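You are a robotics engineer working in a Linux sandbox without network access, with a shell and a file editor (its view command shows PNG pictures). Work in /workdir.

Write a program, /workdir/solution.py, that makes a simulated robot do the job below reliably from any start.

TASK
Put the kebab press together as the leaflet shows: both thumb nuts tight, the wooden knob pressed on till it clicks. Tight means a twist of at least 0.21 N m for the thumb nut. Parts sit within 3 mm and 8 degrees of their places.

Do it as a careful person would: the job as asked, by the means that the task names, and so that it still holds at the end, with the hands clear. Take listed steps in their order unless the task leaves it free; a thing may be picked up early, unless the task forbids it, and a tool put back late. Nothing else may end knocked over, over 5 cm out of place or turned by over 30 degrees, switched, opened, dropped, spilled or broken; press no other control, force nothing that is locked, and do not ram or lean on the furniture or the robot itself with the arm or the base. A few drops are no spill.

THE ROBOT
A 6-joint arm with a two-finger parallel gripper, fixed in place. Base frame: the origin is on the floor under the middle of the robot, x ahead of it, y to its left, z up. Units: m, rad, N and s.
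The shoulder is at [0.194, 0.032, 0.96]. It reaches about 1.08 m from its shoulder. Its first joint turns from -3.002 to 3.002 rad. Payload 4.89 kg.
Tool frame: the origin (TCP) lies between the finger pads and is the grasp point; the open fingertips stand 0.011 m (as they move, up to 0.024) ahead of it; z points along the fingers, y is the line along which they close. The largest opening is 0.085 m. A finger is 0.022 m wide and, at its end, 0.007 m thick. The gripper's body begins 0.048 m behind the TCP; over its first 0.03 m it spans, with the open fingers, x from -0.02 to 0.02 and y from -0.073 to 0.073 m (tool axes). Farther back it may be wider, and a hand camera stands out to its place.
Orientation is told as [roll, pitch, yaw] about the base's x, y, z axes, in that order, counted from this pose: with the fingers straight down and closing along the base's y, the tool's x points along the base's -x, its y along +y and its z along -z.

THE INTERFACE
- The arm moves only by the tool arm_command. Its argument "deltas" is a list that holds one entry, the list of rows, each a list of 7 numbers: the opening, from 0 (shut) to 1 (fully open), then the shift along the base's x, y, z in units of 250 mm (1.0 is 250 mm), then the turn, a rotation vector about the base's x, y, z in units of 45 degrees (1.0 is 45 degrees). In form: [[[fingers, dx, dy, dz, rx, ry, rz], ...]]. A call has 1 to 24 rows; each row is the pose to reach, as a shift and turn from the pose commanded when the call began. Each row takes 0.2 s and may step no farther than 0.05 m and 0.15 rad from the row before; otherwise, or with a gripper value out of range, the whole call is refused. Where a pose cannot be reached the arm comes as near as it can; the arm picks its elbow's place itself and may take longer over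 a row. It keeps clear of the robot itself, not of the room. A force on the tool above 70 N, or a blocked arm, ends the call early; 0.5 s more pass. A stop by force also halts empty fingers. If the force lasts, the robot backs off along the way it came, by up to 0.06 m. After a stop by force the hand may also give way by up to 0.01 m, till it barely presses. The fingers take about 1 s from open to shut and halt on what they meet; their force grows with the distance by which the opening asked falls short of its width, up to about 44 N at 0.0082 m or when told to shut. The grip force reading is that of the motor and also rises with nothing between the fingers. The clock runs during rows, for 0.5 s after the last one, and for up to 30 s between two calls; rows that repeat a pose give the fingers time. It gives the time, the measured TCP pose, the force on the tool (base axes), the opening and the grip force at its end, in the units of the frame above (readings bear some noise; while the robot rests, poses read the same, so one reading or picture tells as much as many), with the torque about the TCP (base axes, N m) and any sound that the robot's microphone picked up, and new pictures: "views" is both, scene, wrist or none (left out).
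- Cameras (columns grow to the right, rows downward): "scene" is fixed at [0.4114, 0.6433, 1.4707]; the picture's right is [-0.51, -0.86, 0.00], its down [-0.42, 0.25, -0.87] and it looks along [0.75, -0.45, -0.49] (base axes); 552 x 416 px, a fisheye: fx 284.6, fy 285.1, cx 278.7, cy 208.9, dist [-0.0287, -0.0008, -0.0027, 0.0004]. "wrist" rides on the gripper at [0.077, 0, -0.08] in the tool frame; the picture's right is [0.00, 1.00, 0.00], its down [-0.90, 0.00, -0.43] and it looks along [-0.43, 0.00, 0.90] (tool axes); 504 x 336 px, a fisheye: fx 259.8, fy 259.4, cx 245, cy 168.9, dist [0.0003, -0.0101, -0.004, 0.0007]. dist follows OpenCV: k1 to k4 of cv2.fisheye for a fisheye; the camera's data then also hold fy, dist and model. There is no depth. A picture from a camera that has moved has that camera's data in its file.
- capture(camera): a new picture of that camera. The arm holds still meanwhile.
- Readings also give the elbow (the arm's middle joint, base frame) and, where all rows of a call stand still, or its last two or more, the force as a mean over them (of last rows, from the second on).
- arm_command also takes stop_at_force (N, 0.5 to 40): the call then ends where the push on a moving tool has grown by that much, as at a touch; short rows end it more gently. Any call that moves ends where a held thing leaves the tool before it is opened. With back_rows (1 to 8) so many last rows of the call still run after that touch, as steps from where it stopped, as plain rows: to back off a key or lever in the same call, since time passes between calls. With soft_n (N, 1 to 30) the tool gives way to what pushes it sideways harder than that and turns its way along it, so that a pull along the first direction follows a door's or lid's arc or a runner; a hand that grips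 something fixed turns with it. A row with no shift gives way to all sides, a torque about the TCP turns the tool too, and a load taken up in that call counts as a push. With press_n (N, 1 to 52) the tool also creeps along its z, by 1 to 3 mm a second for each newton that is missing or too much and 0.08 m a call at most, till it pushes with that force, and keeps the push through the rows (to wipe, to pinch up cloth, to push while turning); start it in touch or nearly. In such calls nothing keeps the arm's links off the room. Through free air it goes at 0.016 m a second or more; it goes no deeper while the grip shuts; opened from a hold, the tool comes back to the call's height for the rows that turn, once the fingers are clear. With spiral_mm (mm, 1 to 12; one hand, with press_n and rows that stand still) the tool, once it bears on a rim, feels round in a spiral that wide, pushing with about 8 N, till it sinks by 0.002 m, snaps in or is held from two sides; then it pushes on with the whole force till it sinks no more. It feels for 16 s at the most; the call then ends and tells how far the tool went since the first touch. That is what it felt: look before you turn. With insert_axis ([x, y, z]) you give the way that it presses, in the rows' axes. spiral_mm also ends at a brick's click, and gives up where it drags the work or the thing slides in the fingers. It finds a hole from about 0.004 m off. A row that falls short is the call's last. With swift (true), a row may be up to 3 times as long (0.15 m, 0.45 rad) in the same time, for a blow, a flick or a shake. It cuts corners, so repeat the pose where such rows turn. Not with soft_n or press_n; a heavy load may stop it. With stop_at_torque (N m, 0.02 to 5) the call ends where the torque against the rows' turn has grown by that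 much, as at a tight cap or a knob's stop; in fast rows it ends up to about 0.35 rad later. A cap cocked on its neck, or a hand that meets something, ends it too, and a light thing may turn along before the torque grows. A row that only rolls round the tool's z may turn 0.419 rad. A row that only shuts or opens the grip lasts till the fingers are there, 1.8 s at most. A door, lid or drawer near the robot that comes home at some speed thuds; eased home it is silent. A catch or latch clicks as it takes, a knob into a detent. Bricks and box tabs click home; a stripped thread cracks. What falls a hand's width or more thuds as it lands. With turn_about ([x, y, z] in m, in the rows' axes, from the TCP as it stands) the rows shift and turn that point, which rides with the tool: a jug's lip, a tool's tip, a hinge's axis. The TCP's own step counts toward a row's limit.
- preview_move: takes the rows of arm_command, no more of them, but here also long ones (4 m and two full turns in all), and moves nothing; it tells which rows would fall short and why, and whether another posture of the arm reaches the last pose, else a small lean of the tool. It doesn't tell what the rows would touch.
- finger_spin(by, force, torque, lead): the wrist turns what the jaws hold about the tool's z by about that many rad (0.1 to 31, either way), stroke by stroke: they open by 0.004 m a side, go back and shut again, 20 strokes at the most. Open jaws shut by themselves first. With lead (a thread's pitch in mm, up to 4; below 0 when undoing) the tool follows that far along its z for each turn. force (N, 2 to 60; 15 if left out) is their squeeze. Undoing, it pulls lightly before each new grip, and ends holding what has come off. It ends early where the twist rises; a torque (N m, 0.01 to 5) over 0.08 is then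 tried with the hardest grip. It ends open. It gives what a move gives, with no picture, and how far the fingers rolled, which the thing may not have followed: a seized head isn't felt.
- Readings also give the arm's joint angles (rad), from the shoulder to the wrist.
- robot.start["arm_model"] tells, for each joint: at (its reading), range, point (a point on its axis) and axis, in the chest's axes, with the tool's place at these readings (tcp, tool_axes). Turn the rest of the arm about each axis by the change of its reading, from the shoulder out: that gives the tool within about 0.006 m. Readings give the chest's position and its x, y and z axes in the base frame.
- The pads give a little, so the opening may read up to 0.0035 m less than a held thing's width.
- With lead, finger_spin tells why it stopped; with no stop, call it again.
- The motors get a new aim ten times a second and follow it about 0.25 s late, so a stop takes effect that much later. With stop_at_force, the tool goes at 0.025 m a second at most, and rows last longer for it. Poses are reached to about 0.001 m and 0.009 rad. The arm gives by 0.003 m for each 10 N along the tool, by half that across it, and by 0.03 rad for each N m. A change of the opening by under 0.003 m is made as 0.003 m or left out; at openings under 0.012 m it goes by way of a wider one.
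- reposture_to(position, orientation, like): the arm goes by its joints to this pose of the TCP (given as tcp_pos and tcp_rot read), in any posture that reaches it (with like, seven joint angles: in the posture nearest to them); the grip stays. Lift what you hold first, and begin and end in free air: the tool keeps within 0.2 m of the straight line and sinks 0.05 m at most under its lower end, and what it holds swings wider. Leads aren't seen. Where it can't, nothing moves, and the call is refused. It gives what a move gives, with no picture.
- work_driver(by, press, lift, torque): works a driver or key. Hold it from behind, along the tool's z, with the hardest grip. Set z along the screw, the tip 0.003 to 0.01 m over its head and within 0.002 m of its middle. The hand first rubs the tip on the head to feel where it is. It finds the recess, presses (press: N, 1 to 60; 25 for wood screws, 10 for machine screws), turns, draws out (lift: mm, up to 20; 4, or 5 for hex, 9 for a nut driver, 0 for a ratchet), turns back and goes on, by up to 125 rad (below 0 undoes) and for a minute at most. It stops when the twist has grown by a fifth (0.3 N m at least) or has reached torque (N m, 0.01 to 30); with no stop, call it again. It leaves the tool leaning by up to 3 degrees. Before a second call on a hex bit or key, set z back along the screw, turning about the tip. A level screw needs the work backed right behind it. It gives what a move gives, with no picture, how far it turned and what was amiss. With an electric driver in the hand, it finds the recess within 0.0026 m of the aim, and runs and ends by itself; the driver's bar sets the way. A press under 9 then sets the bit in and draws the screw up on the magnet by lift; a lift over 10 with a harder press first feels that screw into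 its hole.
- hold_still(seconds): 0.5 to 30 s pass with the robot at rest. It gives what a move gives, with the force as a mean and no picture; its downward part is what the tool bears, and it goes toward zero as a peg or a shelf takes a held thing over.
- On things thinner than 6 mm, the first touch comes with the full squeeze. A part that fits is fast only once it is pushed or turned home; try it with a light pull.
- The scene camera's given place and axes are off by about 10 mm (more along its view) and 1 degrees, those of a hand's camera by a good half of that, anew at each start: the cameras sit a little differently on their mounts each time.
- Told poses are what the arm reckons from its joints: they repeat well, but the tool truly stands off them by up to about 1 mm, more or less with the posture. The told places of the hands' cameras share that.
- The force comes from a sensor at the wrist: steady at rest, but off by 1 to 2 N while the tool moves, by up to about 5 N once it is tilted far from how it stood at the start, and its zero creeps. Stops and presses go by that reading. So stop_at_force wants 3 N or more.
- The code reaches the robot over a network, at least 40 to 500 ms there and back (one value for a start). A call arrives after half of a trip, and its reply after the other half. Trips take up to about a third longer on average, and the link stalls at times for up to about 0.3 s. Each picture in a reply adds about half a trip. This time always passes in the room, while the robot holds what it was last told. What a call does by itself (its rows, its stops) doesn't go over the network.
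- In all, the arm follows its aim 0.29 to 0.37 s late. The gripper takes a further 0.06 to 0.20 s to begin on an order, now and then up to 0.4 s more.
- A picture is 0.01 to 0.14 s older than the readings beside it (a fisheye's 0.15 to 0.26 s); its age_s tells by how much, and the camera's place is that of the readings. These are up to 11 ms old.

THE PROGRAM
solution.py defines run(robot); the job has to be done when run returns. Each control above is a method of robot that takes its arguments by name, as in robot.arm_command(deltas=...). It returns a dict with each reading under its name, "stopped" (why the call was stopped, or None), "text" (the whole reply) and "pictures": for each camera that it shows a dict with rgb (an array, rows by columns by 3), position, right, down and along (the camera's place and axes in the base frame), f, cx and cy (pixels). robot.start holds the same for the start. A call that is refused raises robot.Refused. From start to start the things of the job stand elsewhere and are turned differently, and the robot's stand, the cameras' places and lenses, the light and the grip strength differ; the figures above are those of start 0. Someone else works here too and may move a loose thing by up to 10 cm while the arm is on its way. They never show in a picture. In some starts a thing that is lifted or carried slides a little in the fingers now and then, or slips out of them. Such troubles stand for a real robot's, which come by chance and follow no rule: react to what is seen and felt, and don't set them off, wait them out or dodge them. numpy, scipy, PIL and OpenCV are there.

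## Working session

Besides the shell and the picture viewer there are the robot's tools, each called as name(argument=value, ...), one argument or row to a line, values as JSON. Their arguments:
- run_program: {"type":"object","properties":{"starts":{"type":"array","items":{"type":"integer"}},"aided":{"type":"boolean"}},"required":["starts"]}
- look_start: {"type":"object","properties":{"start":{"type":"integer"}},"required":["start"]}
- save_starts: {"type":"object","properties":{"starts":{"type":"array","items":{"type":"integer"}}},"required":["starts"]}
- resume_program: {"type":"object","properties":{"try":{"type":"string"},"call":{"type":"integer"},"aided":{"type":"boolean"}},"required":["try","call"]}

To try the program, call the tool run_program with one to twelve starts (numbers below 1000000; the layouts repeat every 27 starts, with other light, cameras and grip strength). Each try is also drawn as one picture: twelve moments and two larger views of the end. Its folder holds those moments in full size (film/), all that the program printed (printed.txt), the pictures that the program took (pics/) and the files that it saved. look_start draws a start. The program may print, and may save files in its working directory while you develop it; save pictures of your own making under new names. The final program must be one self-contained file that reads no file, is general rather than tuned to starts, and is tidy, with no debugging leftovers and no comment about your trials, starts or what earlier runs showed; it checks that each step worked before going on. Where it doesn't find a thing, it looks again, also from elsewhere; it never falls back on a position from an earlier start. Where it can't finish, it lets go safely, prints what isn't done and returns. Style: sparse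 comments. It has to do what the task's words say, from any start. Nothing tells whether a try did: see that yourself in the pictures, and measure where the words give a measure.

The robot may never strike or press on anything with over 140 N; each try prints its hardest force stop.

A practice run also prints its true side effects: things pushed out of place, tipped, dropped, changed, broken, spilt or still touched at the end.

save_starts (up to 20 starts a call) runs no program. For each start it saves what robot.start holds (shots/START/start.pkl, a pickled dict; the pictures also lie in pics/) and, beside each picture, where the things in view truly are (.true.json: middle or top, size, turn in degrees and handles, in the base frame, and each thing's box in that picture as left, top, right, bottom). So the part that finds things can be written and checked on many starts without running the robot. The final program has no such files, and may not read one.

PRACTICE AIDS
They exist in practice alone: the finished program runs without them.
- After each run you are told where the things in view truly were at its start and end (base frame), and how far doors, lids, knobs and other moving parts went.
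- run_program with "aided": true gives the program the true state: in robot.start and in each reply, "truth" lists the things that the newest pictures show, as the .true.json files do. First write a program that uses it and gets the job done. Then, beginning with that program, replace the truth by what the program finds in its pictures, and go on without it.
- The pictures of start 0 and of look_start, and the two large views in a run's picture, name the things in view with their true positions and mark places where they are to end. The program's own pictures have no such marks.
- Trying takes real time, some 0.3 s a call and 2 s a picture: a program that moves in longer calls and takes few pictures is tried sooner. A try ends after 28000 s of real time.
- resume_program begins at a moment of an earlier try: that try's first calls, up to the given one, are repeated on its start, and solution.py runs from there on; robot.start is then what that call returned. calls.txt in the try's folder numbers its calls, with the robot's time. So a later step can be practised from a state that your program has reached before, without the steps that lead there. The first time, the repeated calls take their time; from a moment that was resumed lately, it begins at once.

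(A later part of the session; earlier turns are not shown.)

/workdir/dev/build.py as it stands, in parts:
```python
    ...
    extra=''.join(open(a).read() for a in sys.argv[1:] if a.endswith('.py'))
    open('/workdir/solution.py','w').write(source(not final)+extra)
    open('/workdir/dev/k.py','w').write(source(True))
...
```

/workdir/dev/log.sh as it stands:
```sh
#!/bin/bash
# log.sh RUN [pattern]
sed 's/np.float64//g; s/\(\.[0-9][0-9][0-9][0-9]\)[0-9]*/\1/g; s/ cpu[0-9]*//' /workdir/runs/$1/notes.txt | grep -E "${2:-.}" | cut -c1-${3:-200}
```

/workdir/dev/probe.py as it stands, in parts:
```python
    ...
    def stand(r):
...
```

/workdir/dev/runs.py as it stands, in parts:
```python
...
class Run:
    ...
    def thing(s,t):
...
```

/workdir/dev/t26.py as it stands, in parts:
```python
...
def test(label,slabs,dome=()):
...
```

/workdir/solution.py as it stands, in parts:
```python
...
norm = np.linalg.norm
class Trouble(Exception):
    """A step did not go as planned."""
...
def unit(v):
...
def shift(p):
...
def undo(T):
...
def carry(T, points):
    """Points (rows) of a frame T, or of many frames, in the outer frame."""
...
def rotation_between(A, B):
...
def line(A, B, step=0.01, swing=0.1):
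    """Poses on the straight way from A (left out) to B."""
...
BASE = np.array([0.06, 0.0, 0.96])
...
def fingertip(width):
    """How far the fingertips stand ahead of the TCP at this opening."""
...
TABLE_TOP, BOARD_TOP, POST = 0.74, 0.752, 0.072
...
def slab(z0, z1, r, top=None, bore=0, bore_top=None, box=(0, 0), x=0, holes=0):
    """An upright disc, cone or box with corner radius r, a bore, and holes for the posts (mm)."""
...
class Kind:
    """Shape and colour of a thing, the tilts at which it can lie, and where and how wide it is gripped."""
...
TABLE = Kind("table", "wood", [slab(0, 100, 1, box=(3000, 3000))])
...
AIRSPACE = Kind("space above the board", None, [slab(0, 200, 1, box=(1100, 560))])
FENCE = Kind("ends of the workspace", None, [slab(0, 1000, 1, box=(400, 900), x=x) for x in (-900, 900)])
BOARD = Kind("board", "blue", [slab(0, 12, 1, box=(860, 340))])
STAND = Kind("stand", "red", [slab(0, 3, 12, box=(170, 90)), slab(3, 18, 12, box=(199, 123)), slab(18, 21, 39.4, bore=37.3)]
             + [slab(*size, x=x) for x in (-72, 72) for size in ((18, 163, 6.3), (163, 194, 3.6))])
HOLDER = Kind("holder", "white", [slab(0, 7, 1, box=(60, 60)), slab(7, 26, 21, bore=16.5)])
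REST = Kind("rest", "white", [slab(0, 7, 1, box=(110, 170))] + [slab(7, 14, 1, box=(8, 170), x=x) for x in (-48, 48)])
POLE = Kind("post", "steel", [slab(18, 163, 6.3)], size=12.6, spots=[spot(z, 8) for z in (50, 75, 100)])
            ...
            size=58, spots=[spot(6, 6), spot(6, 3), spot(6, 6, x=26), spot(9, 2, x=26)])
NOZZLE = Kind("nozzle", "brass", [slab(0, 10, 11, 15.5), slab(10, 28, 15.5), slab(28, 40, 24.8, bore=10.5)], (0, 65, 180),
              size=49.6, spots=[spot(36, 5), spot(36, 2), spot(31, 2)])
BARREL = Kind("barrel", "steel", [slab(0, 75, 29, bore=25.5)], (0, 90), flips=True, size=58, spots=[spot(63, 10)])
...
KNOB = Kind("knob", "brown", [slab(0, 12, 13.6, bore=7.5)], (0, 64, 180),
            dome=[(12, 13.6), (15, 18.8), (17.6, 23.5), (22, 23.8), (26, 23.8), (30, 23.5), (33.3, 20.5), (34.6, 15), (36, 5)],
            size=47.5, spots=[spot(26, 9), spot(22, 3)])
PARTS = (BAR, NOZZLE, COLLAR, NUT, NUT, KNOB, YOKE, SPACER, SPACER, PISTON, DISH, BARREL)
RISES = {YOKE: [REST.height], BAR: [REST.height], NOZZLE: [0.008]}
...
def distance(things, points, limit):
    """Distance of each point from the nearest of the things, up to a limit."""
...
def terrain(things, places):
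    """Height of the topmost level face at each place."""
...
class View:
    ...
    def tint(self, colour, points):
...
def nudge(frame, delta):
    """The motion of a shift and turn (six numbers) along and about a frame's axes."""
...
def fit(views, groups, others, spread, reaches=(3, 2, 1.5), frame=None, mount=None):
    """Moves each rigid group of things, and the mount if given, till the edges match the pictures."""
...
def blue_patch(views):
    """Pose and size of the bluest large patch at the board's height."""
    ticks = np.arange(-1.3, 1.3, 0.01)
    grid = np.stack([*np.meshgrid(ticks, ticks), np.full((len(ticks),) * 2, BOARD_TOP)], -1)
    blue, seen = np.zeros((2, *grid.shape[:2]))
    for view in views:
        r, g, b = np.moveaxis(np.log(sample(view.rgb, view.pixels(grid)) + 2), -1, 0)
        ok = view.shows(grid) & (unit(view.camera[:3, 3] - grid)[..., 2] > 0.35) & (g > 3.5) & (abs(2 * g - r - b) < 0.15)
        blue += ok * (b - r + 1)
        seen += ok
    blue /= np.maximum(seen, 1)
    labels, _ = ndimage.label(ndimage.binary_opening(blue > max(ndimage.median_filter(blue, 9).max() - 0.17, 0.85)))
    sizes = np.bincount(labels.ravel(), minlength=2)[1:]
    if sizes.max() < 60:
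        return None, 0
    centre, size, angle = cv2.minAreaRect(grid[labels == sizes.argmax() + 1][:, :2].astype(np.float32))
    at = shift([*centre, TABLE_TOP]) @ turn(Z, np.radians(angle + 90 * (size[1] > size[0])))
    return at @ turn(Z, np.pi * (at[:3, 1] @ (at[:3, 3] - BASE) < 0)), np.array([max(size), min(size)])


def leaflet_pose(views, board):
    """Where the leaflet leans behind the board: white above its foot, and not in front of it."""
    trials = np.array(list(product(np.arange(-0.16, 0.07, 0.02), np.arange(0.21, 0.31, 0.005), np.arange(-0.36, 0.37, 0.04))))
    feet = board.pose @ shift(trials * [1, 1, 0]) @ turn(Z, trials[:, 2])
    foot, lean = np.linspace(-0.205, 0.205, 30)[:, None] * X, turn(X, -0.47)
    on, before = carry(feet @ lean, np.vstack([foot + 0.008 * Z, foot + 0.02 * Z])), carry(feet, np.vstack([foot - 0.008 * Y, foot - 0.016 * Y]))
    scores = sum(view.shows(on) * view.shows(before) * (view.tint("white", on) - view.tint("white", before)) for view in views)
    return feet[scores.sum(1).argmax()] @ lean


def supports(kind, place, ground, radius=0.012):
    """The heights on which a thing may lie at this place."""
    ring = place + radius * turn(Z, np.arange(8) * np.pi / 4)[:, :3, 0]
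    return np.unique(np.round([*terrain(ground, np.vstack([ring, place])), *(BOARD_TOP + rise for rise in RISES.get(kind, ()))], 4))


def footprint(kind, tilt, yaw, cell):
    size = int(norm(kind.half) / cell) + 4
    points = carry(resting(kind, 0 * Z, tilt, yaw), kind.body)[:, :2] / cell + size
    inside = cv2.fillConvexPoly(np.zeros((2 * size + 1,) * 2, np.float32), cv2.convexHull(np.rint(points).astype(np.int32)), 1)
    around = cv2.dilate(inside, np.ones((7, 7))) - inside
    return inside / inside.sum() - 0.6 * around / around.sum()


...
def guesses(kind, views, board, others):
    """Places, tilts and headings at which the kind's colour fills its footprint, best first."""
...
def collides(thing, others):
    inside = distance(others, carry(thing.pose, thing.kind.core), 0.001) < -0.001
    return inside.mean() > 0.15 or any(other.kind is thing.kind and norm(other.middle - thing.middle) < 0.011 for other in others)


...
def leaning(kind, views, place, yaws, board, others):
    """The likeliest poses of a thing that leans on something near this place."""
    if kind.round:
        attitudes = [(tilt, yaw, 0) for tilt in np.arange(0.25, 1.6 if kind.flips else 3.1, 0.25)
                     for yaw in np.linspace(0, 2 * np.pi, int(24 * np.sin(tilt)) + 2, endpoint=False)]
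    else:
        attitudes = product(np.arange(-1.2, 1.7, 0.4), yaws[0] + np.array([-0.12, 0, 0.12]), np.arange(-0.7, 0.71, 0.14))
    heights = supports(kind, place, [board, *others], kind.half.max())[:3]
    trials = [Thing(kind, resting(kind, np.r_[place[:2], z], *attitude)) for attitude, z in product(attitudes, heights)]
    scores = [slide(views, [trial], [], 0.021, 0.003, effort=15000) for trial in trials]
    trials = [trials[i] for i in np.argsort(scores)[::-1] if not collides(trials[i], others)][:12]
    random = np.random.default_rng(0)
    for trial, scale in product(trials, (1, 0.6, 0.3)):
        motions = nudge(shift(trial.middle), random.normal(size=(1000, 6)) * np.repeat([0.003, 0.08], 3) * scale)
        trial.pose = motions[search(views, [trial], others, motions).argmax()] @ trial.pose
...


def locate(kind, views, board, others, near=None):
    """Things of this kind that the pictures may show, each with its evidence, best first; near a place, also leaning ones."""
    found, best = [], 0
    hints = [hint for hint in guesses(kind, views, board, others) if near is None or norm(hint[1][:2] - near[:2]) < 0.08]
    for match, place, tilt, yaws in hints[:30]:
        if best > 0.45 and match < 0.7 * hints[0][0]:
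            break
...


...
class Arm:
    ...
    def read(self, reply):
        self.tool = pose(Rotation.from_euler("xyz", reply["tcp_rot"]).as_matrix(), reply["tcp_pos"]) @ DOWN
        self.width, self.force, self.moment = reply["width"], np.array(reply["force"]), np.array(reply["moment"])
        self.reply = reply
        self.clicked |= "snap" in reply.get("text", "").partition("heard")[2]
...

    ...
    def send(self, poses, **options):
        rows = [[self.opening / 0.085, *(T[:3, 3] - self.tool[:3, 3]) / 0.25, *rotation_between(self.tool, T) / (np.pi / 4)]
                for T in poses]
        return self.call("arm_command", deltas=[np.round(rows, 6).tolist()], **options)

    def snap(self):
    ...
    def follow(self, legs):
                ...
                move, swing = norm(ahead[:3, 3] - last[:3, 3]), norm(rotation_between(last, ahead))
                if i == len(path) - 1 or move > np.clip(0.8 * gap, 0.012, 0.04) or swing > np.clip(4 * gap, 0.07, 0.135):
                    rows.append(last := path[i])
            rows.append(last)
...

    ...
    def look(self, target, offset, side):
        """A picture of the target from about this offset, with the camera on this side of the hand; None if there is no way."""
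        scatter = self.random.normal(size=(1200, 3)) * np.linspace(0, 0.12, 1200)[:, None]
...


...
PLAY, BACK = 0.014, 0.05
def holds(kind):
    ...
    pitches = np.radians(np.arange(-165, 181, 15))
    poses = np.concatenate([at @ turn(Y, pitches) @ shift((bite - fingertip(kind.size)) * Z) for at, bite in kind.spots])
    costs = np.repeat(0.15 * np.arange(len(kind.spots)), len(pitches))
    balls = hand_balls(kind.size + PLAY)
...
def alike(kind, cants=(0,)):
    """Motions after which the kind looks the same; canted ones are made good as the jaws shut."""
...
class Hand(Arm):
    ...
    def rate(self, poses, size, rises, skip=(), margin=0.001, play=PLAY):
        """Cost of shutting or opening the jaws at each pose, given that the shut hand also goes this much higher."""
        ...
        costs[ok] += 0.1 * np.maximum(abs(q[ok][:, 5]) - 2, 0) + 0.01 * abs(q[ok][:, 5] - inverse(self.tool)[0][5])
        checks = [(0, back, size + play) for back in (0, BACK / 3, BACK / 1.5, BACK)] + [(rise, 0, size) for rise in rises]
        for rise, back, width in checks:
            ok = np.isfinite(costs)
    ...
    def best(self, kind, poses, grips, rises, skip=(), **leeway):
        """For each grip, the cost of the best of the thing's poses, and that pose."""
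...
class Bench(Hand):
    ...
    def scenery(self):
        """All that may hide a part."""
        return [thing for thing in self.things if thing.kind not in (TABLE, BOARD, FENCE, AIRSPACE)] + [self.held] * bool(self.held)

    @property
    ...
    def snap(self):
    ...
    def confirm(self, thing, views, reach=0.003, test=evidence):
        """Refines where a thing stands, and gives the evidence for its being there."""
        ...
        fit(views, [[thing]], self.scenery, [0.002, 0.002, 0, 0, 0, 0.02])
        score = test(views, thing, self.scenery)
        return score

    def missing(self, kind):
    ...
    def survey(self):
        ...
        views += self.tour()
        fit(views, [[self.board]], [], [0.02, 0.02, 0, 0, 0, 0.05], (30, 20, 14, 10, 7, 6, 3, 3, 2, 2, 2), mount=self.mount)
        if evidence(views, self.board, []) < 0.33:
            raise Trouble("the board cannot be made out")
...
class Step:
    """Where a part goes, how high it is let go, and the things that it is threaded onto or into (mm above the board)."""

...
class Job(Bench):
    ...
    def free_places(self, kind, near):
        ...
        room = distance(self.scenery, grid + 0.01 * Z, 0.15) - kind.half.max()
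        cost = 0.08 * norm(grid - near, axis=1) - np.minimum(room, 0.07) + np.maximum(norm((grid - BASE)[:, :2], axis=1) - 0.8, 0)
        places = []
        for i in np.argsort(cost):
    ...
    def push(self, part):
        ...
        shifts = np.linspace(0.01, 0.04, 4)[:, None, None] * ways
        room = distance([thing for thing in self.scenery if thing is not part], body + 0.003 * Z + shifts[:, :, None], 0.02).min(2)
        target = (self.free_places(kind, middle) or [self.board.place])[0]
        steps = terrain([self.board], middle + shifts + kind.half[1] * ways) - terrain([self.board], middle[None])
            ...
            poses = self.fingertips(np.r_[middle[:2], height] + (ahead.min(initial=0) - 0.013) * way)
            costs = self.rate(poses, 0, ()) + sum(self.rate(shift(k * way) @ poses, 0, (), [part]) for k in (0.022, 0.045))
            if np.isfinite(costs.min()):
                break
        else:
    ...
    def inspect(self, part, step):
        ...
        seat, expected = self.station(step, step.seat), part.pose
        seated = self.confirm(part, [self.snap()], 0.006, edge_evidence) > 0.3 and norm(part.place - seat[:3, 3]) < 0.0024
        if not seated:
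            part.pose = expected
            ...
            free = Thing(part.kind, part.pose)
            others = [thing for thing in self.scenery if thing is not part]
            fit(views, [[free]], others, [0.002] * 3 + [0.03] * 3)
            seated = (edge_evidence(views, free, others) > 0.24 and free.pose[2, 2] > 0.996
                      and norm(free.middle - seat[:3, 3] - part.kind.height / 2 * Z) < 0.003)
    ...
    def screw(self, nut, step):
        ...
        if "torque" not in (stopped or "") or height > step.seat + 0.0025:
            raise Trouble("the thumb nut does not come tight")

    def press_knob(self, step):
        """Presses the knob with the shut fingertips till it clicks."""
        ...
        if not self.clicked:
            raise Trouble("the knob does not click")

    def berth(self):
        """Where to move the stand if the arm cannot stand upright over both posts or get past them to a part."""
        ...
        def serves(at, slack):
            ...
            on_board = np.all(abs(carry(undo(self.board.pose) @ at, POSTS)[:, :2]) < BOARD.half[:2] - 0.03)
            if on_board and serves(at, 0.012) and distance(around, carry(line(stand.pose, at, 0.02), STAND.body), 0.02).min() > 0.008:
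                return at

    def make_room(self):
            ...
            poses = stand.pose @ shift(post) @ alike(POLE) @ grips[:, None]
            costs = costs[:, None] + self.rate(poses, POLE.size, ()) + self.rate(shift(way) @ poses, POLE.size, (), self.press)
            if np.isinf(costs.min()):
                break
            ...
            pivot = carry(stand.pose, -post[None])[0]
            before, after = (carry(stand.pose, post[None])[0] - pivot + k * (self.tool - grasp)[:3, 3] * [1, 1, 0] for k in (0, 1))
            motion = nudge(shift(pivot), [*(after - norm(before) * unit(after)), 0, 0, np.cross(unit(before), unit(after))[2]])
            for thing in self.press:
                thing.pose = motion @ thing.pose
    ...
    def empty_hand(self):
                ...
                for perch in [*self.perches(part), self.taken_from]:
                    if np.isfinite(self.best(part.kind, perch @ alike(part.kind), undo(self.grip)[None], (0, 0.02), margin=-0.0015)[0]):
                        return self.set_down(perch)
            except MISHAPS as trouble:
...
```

```bash
cd /workdir; cat > dev/tidy.py <<'E'
s=open('/workdir/tmp/solution_039.py').read()
def sub(a,b):
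    global s
    assert s.count(a)==1,(s.count(a),a)
    s=s.replace(a,b)
sub('''STAND = Kind("stand", "red", [slab(0, 3, 12, box=(170, 90)), slab(3, 18, 12, box=(199, 123)), slab(18, 21, 39.4, bore=37.3)]
''','''STAND = Kind("stand", "red",
             [slab(0, 3, 12, box=(170, 90)), slab(3, 18, 12, box=(199, 123)), slab(18, 21, 39.4, bore=37.3)]
''')
sub('''bore=10.5)], (0, 65, 180),
              size=49.6''','''bore=10.5)],
              (0, 65, 180), size=49.6''')
sub('''(26, 23.8), (30, 23.5), (33.3''','''(26, 23.8),
                  (30, 23.5), (33.3''')
sub('''[..., 2] > 0.35) & (g > 3.5) & (abs(2 * g - r - b) < 0.15)''','''[..., 2] > 0.35)
        ok &= (g > 3.5) & (abs(2 * g - r - b) < 0.15)''')
sub('''    trials = np.array(list(product(np.arange(-0.16, 0.07, 0.02), np.arange(0.21, 0.31, 0.005), np.arange(-0.36, 0.37, 0.04))))
''','''    along, behind, yaws = np.arange(-0.16, 0.07, 0.02), np.arange(0.21, 0.31, 0.005), np.arange(-0.36, 0.37, 0.04)
    trials = np.array(list(product(along, behind, yaws)))
''')
sub('''    on, before = carry(feet @ lean, np.vstack([foot + 0.008 * Z, foot + 0.02 * Z])), carry(feet, np.vstack([foot - 0.008 * Y, foot - 0.016 * Y]))
''','''    on = carry(feet @ lean, np.vstack([foot + 0.008 * Z, foot + 0.02 * Z]))
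    before = carry(feet, np.vstack([foot - 0.008 * Y, foot - 0.016 * Y]))
''')
sub('''view.tint("white", before)) for view in views)''','''view.tint("white", before))
                 for view in views)''')
sub('''    return np.unique(np.round([*terrain(ground, np.vstack([ring, place])), *(BOARD_TOP + rise for rise in RISES.get(kind, ()))], 4))
''','''    racks = [BOARD_TOP + rise for rise in RISES.get(kind, ())]
    return np.unique(np.round([*terrain(ground, np.vstack([ring, place])), *racks], 4))
''')
sub('''    inside = cv2.fillConvexPoly(np.zeros((2 * size + 1,) * 2, np.float32), cv2.convexHull(np.rint(points).astype(np.int32)), 1)
''','''    hull = cv2.convexHull(np.rint(points).astype(np.int32))
    inside = cv2.fillConvexPoly(np.zeros((2 * size + 1,) * 2, np.float32), hull, 1)
''')
sub('''    return inside.mean() > 0.15 or any(other.kind is thing.kind and norm(other.middle - thing.middle) < 0.011 for other in others)
''','''    twin = any(other.kind is thing.kind and norm(other.middle - thing.middle) < 0.011 for other in others)
    return inside.mean() > 0.15 or twin
''')
sub('''yaws[0] + np.array([-0.12, 0, 0.12]), np.arange(-0.7''','''yaws[0] + np.array([-0.12, 0, 0.12]),
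                            np.arange(-0.7''')
sub('''"""Things of this kind that the pictures may show, each with its evidence, best first; near a place, also leaning ones."""''',
    '''"""Likely things of this kind, each with its evidence, best first; near a place, also leaning ones."""''')
sub('''for hint in guesses(kind, views, board, others) if near''','''for hint in guesses(kind, views, board, others)
             if near''')
sub('''/ 0.25, *rotation_between(self.tool, T) / (np.pi / 4)]
                for T in poses]''','''/ 0.25,
                 *rotation_between(self.tool, T) / (np.pi / 4)] for T in poses]''')
sub('''                if i == len(path) - 1 or move > np.clip(0.8 * gap, 0.012, 0.04) or swing > np.clip(4 * gap, 0.07, 0.135):
''','''                too_far = move > np.clip(0.8 * gap, 0.012, 0.04) or swing > np.clip(4 * gap, 0.07, 0.135)
                if i == len(path) - 1 or too_far:
''')
sub('''with the camera on this side of the hand; None if there is no way."""''','''with the camera on this side of the hand; else None."""''')
sub('''fingertip(kind.size)) * Z) for at, bite in kind.spots])''','''fingertip(kind.size)) * Z)
                            for at, bite in kind.spots])''')
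sub('''BACK / 1.5, BACK)] + [(rise, 0, size) for rise in rises]''','''BACK / 1.5, BACK)]
        checks += [(rise, 0, size) for rise in rises]''')
sub('''        return [thing for thing in self.things if thing.kind not in (TABLE, BOARD, FENCE, AIRSPACE)] + [self.held] * bool(self.held)
''','''        standing = [thing for thing in self.things if thing.kind not in (TABLE, BOARD, FENCE, AIRSPACE)]
        return standing + [self.held] * bool(self.held)
''')
sub('''        fit(views, [[self.board]], [], [0.02, 0.02, 0, 0, 0, 0.05], (30, 20, 14, 10, 7, 6, 3, 3, 2, 2, 2), mount=self.mount)
''','''        reaches = 30, 20, 14, 10, 7, 6, 3, 3, 2, 2, 2
        fit(views, [[self.board]], [], [0.02, 0.02, 0, 0, 0, 0.05], reaches, mount=self.mount)
''')
sub('''and the things that it is threaded onto or into (mm above the board)."""''','''and what it is threaded onto or into (mm above the board)."""''')
sub('''        cost = 0.08 * norm(grid - near, axis=1) - np.minimum(room, 0.07) + np.maximum(norm((grid - BASE)[:, :2], axis=1) - 0.8, 0)
''','''        stretch = np.maximum(norm((grid - BASE)[:, :2], axis=1) - 0.8, 0)
        cost = 0.08 * norm(grid - near, axis=1) - np.minimum(room, 0.07) + stretch
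''')
sub('''        room = distance([thing for thing in self.scenery if thing is not part], body + 0.003 * Z + shifts[:, :, None], 0.02).min(2)
''','''        others = [thing for thing in self.scenery if thing is not part]
        room = distance(others, body + 0.003 * Z + shifts[:, :, None], 0.02).min(2)
''')
sub('''            costs = self.rate(poses, 0, ()) + sum(self.rate(shift(k * way) @ poses, 0, (), [part]) for k in (0.022, 0.045))
''','''            costs = self.rate(poses, 0, ())
            costs += sum(self.rate(shift(k * way) @ poses, 0, (), [part]) for k in (0.022, 0.045))
''')
sub('''        seated = self.confirm(part, [self.snap()], 0.006, edge_evidence) > 0.3 and norm(part.place - seat[:3, 3]) < 0.0024
''','''        score = self.confirm(part, [self.snap()], 0.006, edge_evidence)
        seated = score > 0.3 and norm(part.place - seat[:3, 3]) < 0.0024
''')
sub('''            if on_board and serves(at, 0.012) and distance(around, carry(line(stand.pose, at, 0.02), STAND.body), 0.02).min() > 0.008:
''','''            if (on_board and serves(at, 0.012)
                    and distance(around, carry(line(stand.pose, at, 0.02), STAND.body), 0.02).min() > 0.008):
''')
sub('''self.rate(poses, POLE.size, ()) + self.rate(shift(way) @ poses, POLE.size, (), self.press)''','''self.rate(poses, POLE.size, ())
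            costs += self.rate(shift(way) @ poses, POLE.size, (), self.press)''')
sub('''            before, after = (carry(stand.pose, post[None])[0] - pivot + k * (self.tool - grasp)[:3, 3] * [1, 1, 0] for k in (0, 1))
            motion = nudge(shift(pivot), [*(after - norm(before) * unit(after)), 0, 0, np.cross(unit(before), unit(after))[2]])
''','''            before = carry(stand.pose, post[None])[0] - pivot
            after = before + (self.tool - grasp)[:3, 3] * [1, 1, 0]
            swing = np.cross(unit(before), unit(after))[2]
            motion = nudge(shift(pivot), [*(after - norm(before) * unit(after)), 0, 0, swing])
''')
sub('''                    if np.isfinite(self.best(part.kind, perch @ alike(part.kind), undo(self.grip)[None], (0, 0.02), margin=-0.0015)[0]):
''','''                    poses, grips = perch @ alike(part.kind), undo(self.grip)[None]
                    if np.isfinite(self.best(part.kind, poses, grips, (0, 0.02), margin=-0.0015)[0]):
''')
sub('''        self.width, self.force, self.moment = reply["width"], np.array(reply["force"]), np.array(reply["moment"])
''','''        self.width, self.force = reply["width"], np.array(reply["force"])
''')
sub('''        score = test(views, thing, self.scenery)
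        return score
''','''        return test(views, thing, self.scenery)
''')
sub('''            raise Trouble("the thumb nut does not come tight")
''','''            raise Trouble("the thumb nut does not come tight")
        print(f"The thumb nut is tight ({stopped}).")
''')
sub('''            raise Trouble("the knob does not click")
''','''            raise Trouble("the knob does not click")
        print("The knob has clicked.")
''')
open('/workdir/solution.py','w').write(s)
E
python3 dev/tidy.py; awk 'length>120{print NR": "length}' solution.py; python3 -c "import solution; print('ok')"; wc -l solution.py; grep -rhn "finger_spin" runs/03[12]_*/notes.txt | grep -i torque | head -3 | cut -c1-300; dev/log.sh 032 "torque" 250 | head -4
```

```text
ok
1680 solution.pysed: can't read /workdir/runs/032/notes.txt: No such file or directory
```

run_program(
  starts=[112,114,115,116,118,119,121,123],
)

```text
start 112: the program ran to its end; ended at 1102 s after 314 calls; force stops 0; side effects: none; picture: runs/040_start112/film.png
truly, at the start (base frame, m): press stand middle [0.812, -0.26, 0.849], turned -151.0 degrees; steel dish middle [0.583, -0.24, 0.764], turned 114.0 degrees; black spacer middle [0.564, -0.008, 0.781], turned -62.0 degrees; black spacer middle [0.673, 0.106, 0.781], turned -17.0 degrees; wide yoke middle [0.823, 0.004, 0.772], turned -90.0 degrees; brass nozzle middle [0.619, -0.414, 0.78], turned -90.0 degrees; steel barrel middle [0.727, -0.437, 0.789], turned -113.0 degrees; white piston middle [0.861, -0.407, 0.814], turned 108.0 degrees; red crossbar middle [0.728, 0.005, 0.773], turned -90.0 degrees; green collar middle [0.562, -0.063, 0.76], turned 155.0 degrees; thumb nut middle [0.607, -0.565, 0.76], turned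 7.0 degrees; thumb nut middle [0.727, -0.583, 0.76], turned 144.0 degrees; wooden knob middle [0.751, -0.669, 0.77], turned -27.0 degrees
truly, at the end (base frame, m): press stand middle [0.813, -0.26, 0.849], turned -152.0 degrees; steel dish middle [0.812, -0.26, 0.782], turned 114.0 degrees; black spacer middle [0.75, -0.295, 0.799], turned -71.0 degrees; black spacer middle [0.876, -0.226, 0.799], turned -29.0 degrees; wide yoke middle [0.813, -0.26, 0.834], turned -151.0 degrees; steel barrel middle [0.813, -0.259, 0.877], turned -99.0 degrees; white piston middle [0.813, -0.26, 0.914], turned 122.0 degrees; red crossbar middle [0.813, -0.259, 0.922], turned -152.0 degrees; green collar middle [0.813, -0.259, 0.937], turned 109.0 degrees; thumb nut middle [0.876, -0.226, 0.937], turned 128.0 degrees; thumb nut middle [0.749, -0.294, 0.937], turned 112.0 degrees; wooden knob middle [0.813, -0.26, 0.983], turned 1.0 degrees; blue prep board middle [0.721, -0.255, 0.746], turned -90.0 degrees; leaflet middle [1.088, -0.265, 0.873], turned -92.0 degrees
The thumb nut is tight (the twist at the wrist rose to the torque asked for).
Mishap: the thumb nut is no longer there.
The thumb nut is tight (the twist at the wrist rose to the torque asked for).
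The knob has clicked.

start 114: the program ran to its end; ended at 1380 s after 368 calls; force stops 0; side effects: none; picture: runs/040_start114/film.png
truly, at the start (base frame, m): press stand middle [0.708, -0.2, 0.849], turned -89.0 degrees; steel dish middle [0.549, -0.244, 0.764], turned 31.0 degrees; black spacer middle [0.578, -0.142, 0.781], turned -178.0 degrees; black spacer middle [0.506, 0.137, 0.781], turned 80.0 degrees; wide yoke middle [0.775, 0.061, 0.772], turned -89.0 degrees; brass nozzle middle [0.579, -0.361, 0.78], turned -89.0 degrees; steel barrel middle [0.83, -0.333, 0.789], turned -65.0 degrees; white piston middle [0.618, -0.507, 0.814], turned -150.0 degrees; red crossbar middle [0.68, 0.06, 0.773], turned -89.0 degrees; green collar middle [0.764, -0.062, 0.76], turned -22.0 degrees; thumb nut middle [0.825, -0.417, 0.76], turned 46.0 degrees; thumb nut middle [0.688, -0.509, 0.76], turned -44.0 degrees; wooden knob middle [0.773, -0.557, 0.77], turned -166.0 degrees; blue prep board middle [0.678, -0.2, 0.746], turned -89.0 degrees; white plate rest middle [0.73, 0.06, 0.759], turned -89.0 degrees; white nozzle holder middle [0.579, -0.361, 0.765], turned -89.0 degrees
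truly, at the end (base frame, m): press stand middle [0.708, -0.2, 0.849], turned -89.0 degrees; steel dish middle [0.707, -0.201, 0.782], turned 45.0 degrees; black spacer middle [0.709, -0.272, 0.799], turned 176.0 degrees; black spacer middle [0.707, -0.127, 0.799], turned 38.0 degrees; wide yoke middle [0.708, -0.2, 0.834], turned -90.0 degrees; steel barrel middle [0.708, -0.2, 0.877], turned -65.0 degrees; white piston middle [0.708, -0.199, 0.914], turned -135.0 degrees; red crossbar middle [0.708, -0.2, 0.922], turned -90.0 degrees; green collar middle [0.707, -0.2, 0.937], turned -40.0 degrees; thumb nut middle [0.708, -0.272, 0.937], turned 130.0 degrees; thumb nut middle [0.707, -0.128, 0.937], turned -168.0 degrees; wooden knob middle [0.708, -0.199, 0.983], turned -149.0 degrees; blue prep board middle [0.678, -0.2, 0.746], turned -89.0 degrees; white nozzle holder middle [0.579, -0.361, 0.765], turned -89.0 degrees; leaflet middle [1.029, -0.202, 0.873], turned -88.0 degrees
Mishap: the arm was stopped in row 5: the held thing left the tool.
The thumb nut is tight (the twist at the wrist rose to the torque asked for).
The thumb nut is tight (the twist at the wrist rose to the torque asked for).
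Mishap: the knob is no longer there.
The knob has clicked.

start 115: the program ran to its end; ended at 1422 s after 412 calls; force stops 0; side effects: none; picture: runs/040_start115/film.png
truly, at the start (base frame, m): press stand middle [0.762, -0.304, 0.849], turned -93.0 degrees; steel dish middle [0.589, -0.315, 0.764], turned 160.0 degrees; black spacer middle [0.893, -0.23, 0.781], turned -6.0 degrees; black spacer middle [0.71, -0.164, 0.781], turned 41.0 degrees; wide yoke middle [0.846, -0.048, 0.772], turned -93.0 degrees; brass nozzle middle [0.624, -0.457, 0.78], turned -93.0 degrees; steel barrel middle [0.721, -0.502, 0.789], turned 113.0 degrees; white piston middle [0.882, -0.409, 0.814], turned 84.0 degrees; red crossbar middle [0.751, -0.043, 0.773], turned -93.0 degrees; green collar middle [0.601, 0.002, 0.76], turned -116.0 degrees; thumb nut middle [0.669, -0.574, 0.76], turned -138.0 degrees; thumb nut middle [0.851, -0.54, 0.76], turned -32.0 degrees; wooden knob middle [0.633, -0.692, 0.77], turned -29.0 degrees
truly, at the end (base frame, m): press stand middle [0.762, -0.304, 0.849], turned -93.0 degrees; steel dish middle [0.762, -0.303, 0.782], turned 175.0 degrees; black spacer middle [0.759, -0.376, 0.799], turned -14.0 degrees; black spacer middle [0.766, -0.232, 0.799], turned 41.0 degrees; wide yoke middle [0.763, -0.304, 0.834], turned -93.0 degrees; steel barrel middle [0.762, -0.304, 0.877], turned -135.0 degrees; white piston middle [0.762, -0.304, 0.914], turned 79.0 degrees; red crossbar middle [0.763, -0.304, 0.922], turned -93.0 degrees; green collar middle [0.763, -0.304, 0.937], turned -133.0 degrees; thumb nut middle [0.759, -0.376, 0.937], turned 21.0 degrees; thumb nut middle [0.766, -0.232, 0.937], turned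 -161.0 degrees; wooden knob middle [0.762, -0.304, 0.983], turned 0.0 degrees; blue prep board middle [0.732, -0.302, 0.746], turned -93.0 degrees; white nozzle holder middle [0.624, -0.457, 0.765], turned -93.0 degrees; leaflet middle [1.088, -0.288, 0.873], turned -78.0 degrees
Mishap: the arm was stopped in row 5: the held thing left the tool.
Mishap: the arm was stopped in row 5: the held thing left the tool.
The thumb nut is tight (the twist at the wrist rose to the torque asked for).
The thumb nut is tight (the twist at the wrist rose to the torque asked for).
Mishap: the fingers missed the collar.
The knob has clicked.

start 116: the program ran to its end; ended at 1044 s after 303 calls; force stops 0; side effects: none; picture: runs/040_start116/film.png
truly, at the start (base frame, m): press stand middle [0.559, 0.404, 0.849], turned -103.0 degrees; steel dish middle [0.415, 0.276, 0.764], turned -44.0 degrees; black spacer middle [0.264, 0.384, 0.781], turned 115.0 degrees; black spacer middle [0.358, 0.363, 0.781], turned 103.0 degrees; wide yoke middle [0.393, 0.631, 0.772], turned -46.0 degrees; brass nozzle middle [0.54, 0.19, 0.78], turned -46.0 degrees; steel barrel middle [0.599, 0.115, 0.789], turned -157.0 degrees; white piston middle [0.703, 0.183, 0.814], turned 133.0 degrees; red crossbar middle [0.324, 0.565, 0.773], turned -46.0 degrees; green collar middle [0.247, 0.53, 0.76], turned 64.0 degrees; thumb nut middle [0.728, 0.252, 0.76], turned 154.0 degrees; thumb nut middle [0.696, 0.089, 0.76], turned -126.0 degrees; wooden knob middle [0.784, 0.122, 0.77], turned -29.0 degrees; blue prep board middle [0.501, 0.374, 0.746], turned -46.0 degrees; white plate rest middle [0.36, 0.6, 0.759], turned -46.0 degrees; white nozzle holder middle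 [0.54, 0.19, 0.765], turned -46.0 degrees
truly, at the end (base frame, m): press stand middle [0.559, 0.404, 0.849], turned -103.0 degrees; steel dish middle [0.558, 0.403, 0.782], turned 12.0 degrees; black spacer middle [0.543, 0.333, 0.799], turned 97.0 degrees; wide yoke middle [0.559, 0.403, 0.834], turned -102.0 degrees; steel barrel middle [0.559, 0.404, 0.877], turned -124.0 degrees; white piston middle [0.559, 0.403, 0.914], turned 152.0 degrees; red crossbar middle [0.558, 0.403, 0.922], turned -103.0 degrees; green collar middle [0.558, 0.403, 0.937], turned 52.0 degrees; thumb nut middle [0.543, 0.333, 0.937], turned -51.0 degrees; thumb nut middle [0.575, 0.474, 0.937], turned 103.0 degrees; wooden knob middle [0.559, 0.403, 0.983], turned 4.0 degrees; blue prep board middle [0.501, 0.374, 0.746], turned -46.0 degrees; leaflet middle [0.73, 0.637, 0.873], turned -54.0 degrees; white nozzle holder middle [0.54, 0.19, 0.765], turned -46.0 degrees
The thumb nut is tight (the twist at the wrist rose to the torque asked for).
The thumb nut is tight (the twist at the wrist rose to the torque asked for).
The knob has clicked.

start 118: the program ran to its end; ended at 1307 s after 361 calls; force stops 0; side effects: none; picture: runs/040_start118/film.png
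truly, at the start (base frame, m): press stand middle [0.752, -0.278, 0.849], turned -98.0 degrees; steel dish middle [0.532, -0.294, 0.764], turned -25.0 degrees; black spacer middle [0.625, -0.105, 0.781], turned 127.0 degrees; black spacer middle [0.601, -0.031, 0.781], turned -176.0 degrees; wide yoke middle [0.775, 0.01, 0.772], turned -90.0 degrees; brass nozzle middle [0.575, -0.41, 0.78], turned -90.0 degrees; steel barrel middle [0.643, -0.55, 0.789], turned -18.0 degrees; white piston middle [0.777, -0.53, 0.814], turned -94.0 degrees; red crossbar middle [0.68, 0.01, 0.773], turned -90.0 degrees; green collar middle [0.859, 0.066, 0.754], turned 159.0 degrees; thumb nut middle [0.726, -0.459, 0.76], turned 23.0 degrees; thumb nut middle [0.831, -0.44, 0.76], turned -165.0 degrees; wooden knob middle [0.788, -0.617, 0.77], turned -23.0 degrees; white nozzle holder middle [0.575, -0.41, 0.765], turned -90.0 degrees; blue prep board middle [0.675, -0.25, 0.746], turned -90.0 degrees
truly, at the end (base frame, m): press stand middle [0.752, -0.278, 0.849], turned -98.0 degrees; steel dish middle [0.751, -0.278, 0.782], turned -3.0 degrees; black spacer middle [0.742, -0.35, 0.799], turned 123.0 degrees; black spacer middle [0.763, -0.206, 0.799], turned 168.0 degrees; wide yoke middle [0.752, -0.278, 0.834], turned -98.0 degrees; steel barrel middle [0.753, -0.279, 0.877], turned -26.0 degrees; white piston middle [0.753, -0.278, 0.914], turned -88.0 degrees; red crossbar middle [0.753, -0.278, 0.922], turned -98.0 degrees; green collar middle [0.753, -0.278, 0.937], turned 56.0 degrees; thumb nut middle [0.742, -0.349, 0.937], turned -42.0 degrees; thumb nut middle [0.762, -0.206, 0.937], turned 87.0 degrees; wooden knob middle [0.753, -0.278, 0.983], turned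 -4.0 degrees; blue prep board middle [0.675, -0.25, 0.746], turned -90.0 degrees; leaflet middle [1.023, -0.229, 0.873], turned -99.0 degrees; white nozzle holder middle [0.575, -0.41, 0.765], turned -90.0 degrees
Mishap: the arm was stopped in row 8: the held thing left the tool.
The thumb nut is tight (the twist at the wrist rose to the torque asked for).
The thumb nut is tight (the twist at the wrist rose to the torque asked for).
The knob has clicked.

start 119: the program ran to its end; ended at 1115 s after 300 calls; force stops 0; side effects: none; picture: runs/040_start119/film.png
truly, at the start (base frame, m): press stand middle [0.705, -0.25, 0.849], turned -90.0 degrees; steel dish middle [0.563, -0.25, 0.764], turned -90.0 degrees; black spacer middle [0.597, -0.106, 0.781], turned -63.0 degrees; black spacer middle [0.784, -0.107, 0.781], turned 11.0 degrees; wide yoke middle [0.775, 0.01, 0.772], turned -90.0 degrees; brass nozzle middle [0.575, -0.41, 0.78], turned -90.0 degrees; steel barrel middle [0.836, -0.323, 0.789], turned 36.0 degrees; white piston middle [0.6, -0.563, 0.814], turned -20.0 degrees; red crossbar middle [0.68, 0.01, 0.773], turned -90.0 degrees; green collar middle [0.614, 0.092, 0.76], turned 172.0 degrees; thumb nut middle [0.814, -0.571, 0.76], turned 156.0 degrees; thumb nut middle [0.665, -0.415, 0.76], turned 176.0 degrees; wooden knob middle [0.745, -0.634, 0.77], turned -169.0 degrees; white plate rest middle [0.73, 0.01, 0.759], turned -90.0 degrees
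truly, at the end (base frame, m): press stand middle [0.705, -0.25, 0.849], turned -90.0 degrees; steel dish middle [0.705, -0.25, 0.782], turned -74.0 degrees; black spacer middle [0.705, -0.178, 0.799], turned -56.0 degrees; black spacer middle [0.705, -0.322, 0.799], turned 3.0 degrees; wide yoke middle [0.705, -0.25, 0.834], turned -90.0 degrees; steel barrel middle [0.705, -0.25, 0.877], turned 36.0 degrees; white piston middle [0.704, -0.25, 0.914], turned 10.0 degrees; red crossbar middle [0.705, -0.25, 0.922], turned -89.0 degrees; green collar middle [0.704, -0.249, 0.937], turned 126.0 degrees; thumb nut middle [0.705, -0.178, 0.937], turned -85.0 degrees; thumb nut middle [0.705, -0.322, 0.937], turned 50.0 degrees; wooden knob middle [0.704, -0.25, 0.983], turned -155.0 degrees; blue prep board middle [0.675, -0.25, 0.746], turned -90.0 degrees; white nozzle holder middle [0.575, -0.41, 0.765], turned -90.0 degrees
The thumb nut is tight (the twist at the wrist rose to the torque asked for).
The thumb nut is tight (the twist at the wrist rose to the torque asked for).
The knob has clicked.

start 121: the program ran to its end; ended at 1187 s after 330 calls; force stops 0; side effects: none; picture: runs/040_start121/film.png
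truly, at the start (base frame, m): press stand middle [0.804, -0.146, 0.849], turned -90.0 degrees; steel dish middle [0.662, -0.147, 0.764], turned -90.0 degrees; black spacer middle [0.61, 0.183, 0.781], turned -86.0 degrees; black spacer middle [0.725, 0.224, 0.781], turned 159.0 degrees; wide yoke middle [0.873, 0.114, 0.772], turned -90.0 degrees; brass nozzle middle [0.675, -0.307, 0.78], turned -90.0 degrees; steel barrel middle [0.875, -0.296, 0.789], turned -178.0 degrees; white piston middle [0.921, -0.411, 0.814], turned 89.0 degrees; red crossbar middle [0.778, 0.114, 0.773], turned -90.0 degrees; green collar middle [0.627, -0.049, 0.76], turned 169.0 degrees; thumb nut middle [0.809, -0.377, 0.76], turned -94.0 degrees; thumb nut middle [0.907, -0.479, 0.76], turned 99.0 degrees; wooden knob middle [0.763, -0.543, 0.77], turned -111.0 degrees; white nozzle holder middle [0.675, -0.307, 0.765], turned -90.0 degrees; blue prep board middle [0.774, -0.146, 0.746], turned -90.0 degrees
truly, at the end (base frame, m): press stand middle [0.804, -0.146, 0.849], turned -90.0 degrees; steel dish middle [0.804, -0.146, 0.782], turned -75.0 degrees; black spacer middle [0.804, -0.218, 0.799], turned -121.0 degrees; black spacer middle [0.804, -0.074, 0.799], turned 141.0 degrees; wide yoke middle [0.805, -0.146, 0.834], turned -90.0 degrees; steel barrel middle [0.805, -0.147, 0.877], turned -163.0 degrees; white piston middle [0.804, -0.146, 0.914], turned 104.0 degrees; red crossbar middle [0.804, -0.146, 0.922], turned -90.0 degrees; green collar middle [0.804, -0.147, 0.937], turned 167.0 degrees; thumb nut middle [0.804, -0.218, 0.937], turned 179.0 degrees; thumb nut middle [0.804, -0.074, 0.937], turned -143.0 degrees; wooden knob middle [0.804, -0.146, 0.983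], turned -82.0 degrees; blue prep board middle [0.774, -0.146, 0.746], turned -90.0 degrees; white nozzle holder middle [0.675, -0.307, 0.765], turned -90.0 degrees; leaflet middle [1.128, -0.141, 0.873], turned -93.0 degrees
The thumb nut is tight (the twist at the wrist rose to the torque asked for).
The thumb nut is tight (the twist at the wrist rose to the torque asked for).
Mishap: the collar is no longer there.
The knob has clicked.

start 123: the program ran to its end; ended at 1403 s after 412 calls; force stops 0; side effects: none; picture: runs/040_start123/film.png
truly, at the start (base frame, m): press stand middle [0.798, -0.217, 0.849], turned 13.0 degrees; steel dish middle [0.613, -0.2, 0.764], turned -90.0 degrees; black spacer middle [0.932, -0.052, 0.752], turned 88.0 degrees; black spacer middle [0.666, -0.06, 0.781], turned -150.0 degrees; wide yoke middle [0.825, 0.06, 0.772], turned -90.0 degrees; brass nozzle middle [0.625, -0.36, 0.78], turned -90.0 degrees; steel barrel middle [0.881, -0.509, 0.789], turned -93.0 degrees; white piston middle [0.703, -0.489, 0.814], turned 32.0 degrees; red crossbar middle [0.73, 0.06, 0.773], turned -90.0 degrees; green collar middle [0.833, -0.06, 0.76], turned -178.0 degrees; thumb nut middle [0.599, -0.453, 0.76], turned 93.0 degrees; thumb nut middle [0.689, -0.373, 0.76], turned -142.0 degrees; wooden knob middle [0.687, -0.579, 0.77], turned -68.0 degrees; white plate rest middle [0.78, 0.06, 0.759], turned -90.0 degrees
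truly, at the end (base frame, m): press stand middle [0.798, -0.217, 0.849], turned 13.0 degrees; steel dish middle [0.797, -0.217, 0.782], turned -93.0 degrees; black spacer middle [0.727, -0.233, 0.799], turned -91.0 degrees; wide yoke middle [0.798, -0.217, 0.834], turned -167.0 degrees; steel barrel middle [0.797, -0.218, 0.877], turned -80.0 degrees; white piston middle [0.797, -0.217, 0.914], turned 58.0 degrees; red crossbar middle [0.798, -0.216, 0.922], turned -167.0 degrees; green collar middle [0.797, -0.218, 0.937], turned 123.0 degrees; thumb nut middle [0.868, -0.201, 0.937], turned -14.0 degrees; thumb nut middle [0.727, -0.233, 0.937], turned 31.0 degrees; wooden knob middle [0.797, -0.217, 0.983], turned -39.0 degrees; blue prep board middle [0.725, -0.2, 0.746], turned -90.0 degrees; leaflet middle [1.078, -0.148, 0.873], turned -82.0 degrees; white nozzle holder middle [0.625, -0.36, 0.765], turned -90.0 degrees
Mishap: the arm was stopped in row 14: the held thing left the tool.
The thumb nut is tight (the twist at the wrist rose to the torque asked for).
The thumb nut is tight (the twist at the wrist rose to the torque asked for).
Mishap: the arm was stopped in row 5: the held thing left the tool.
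Mishap: the arm was stopped in row 6: the held thing left the tool.
The knob has clicked.
```

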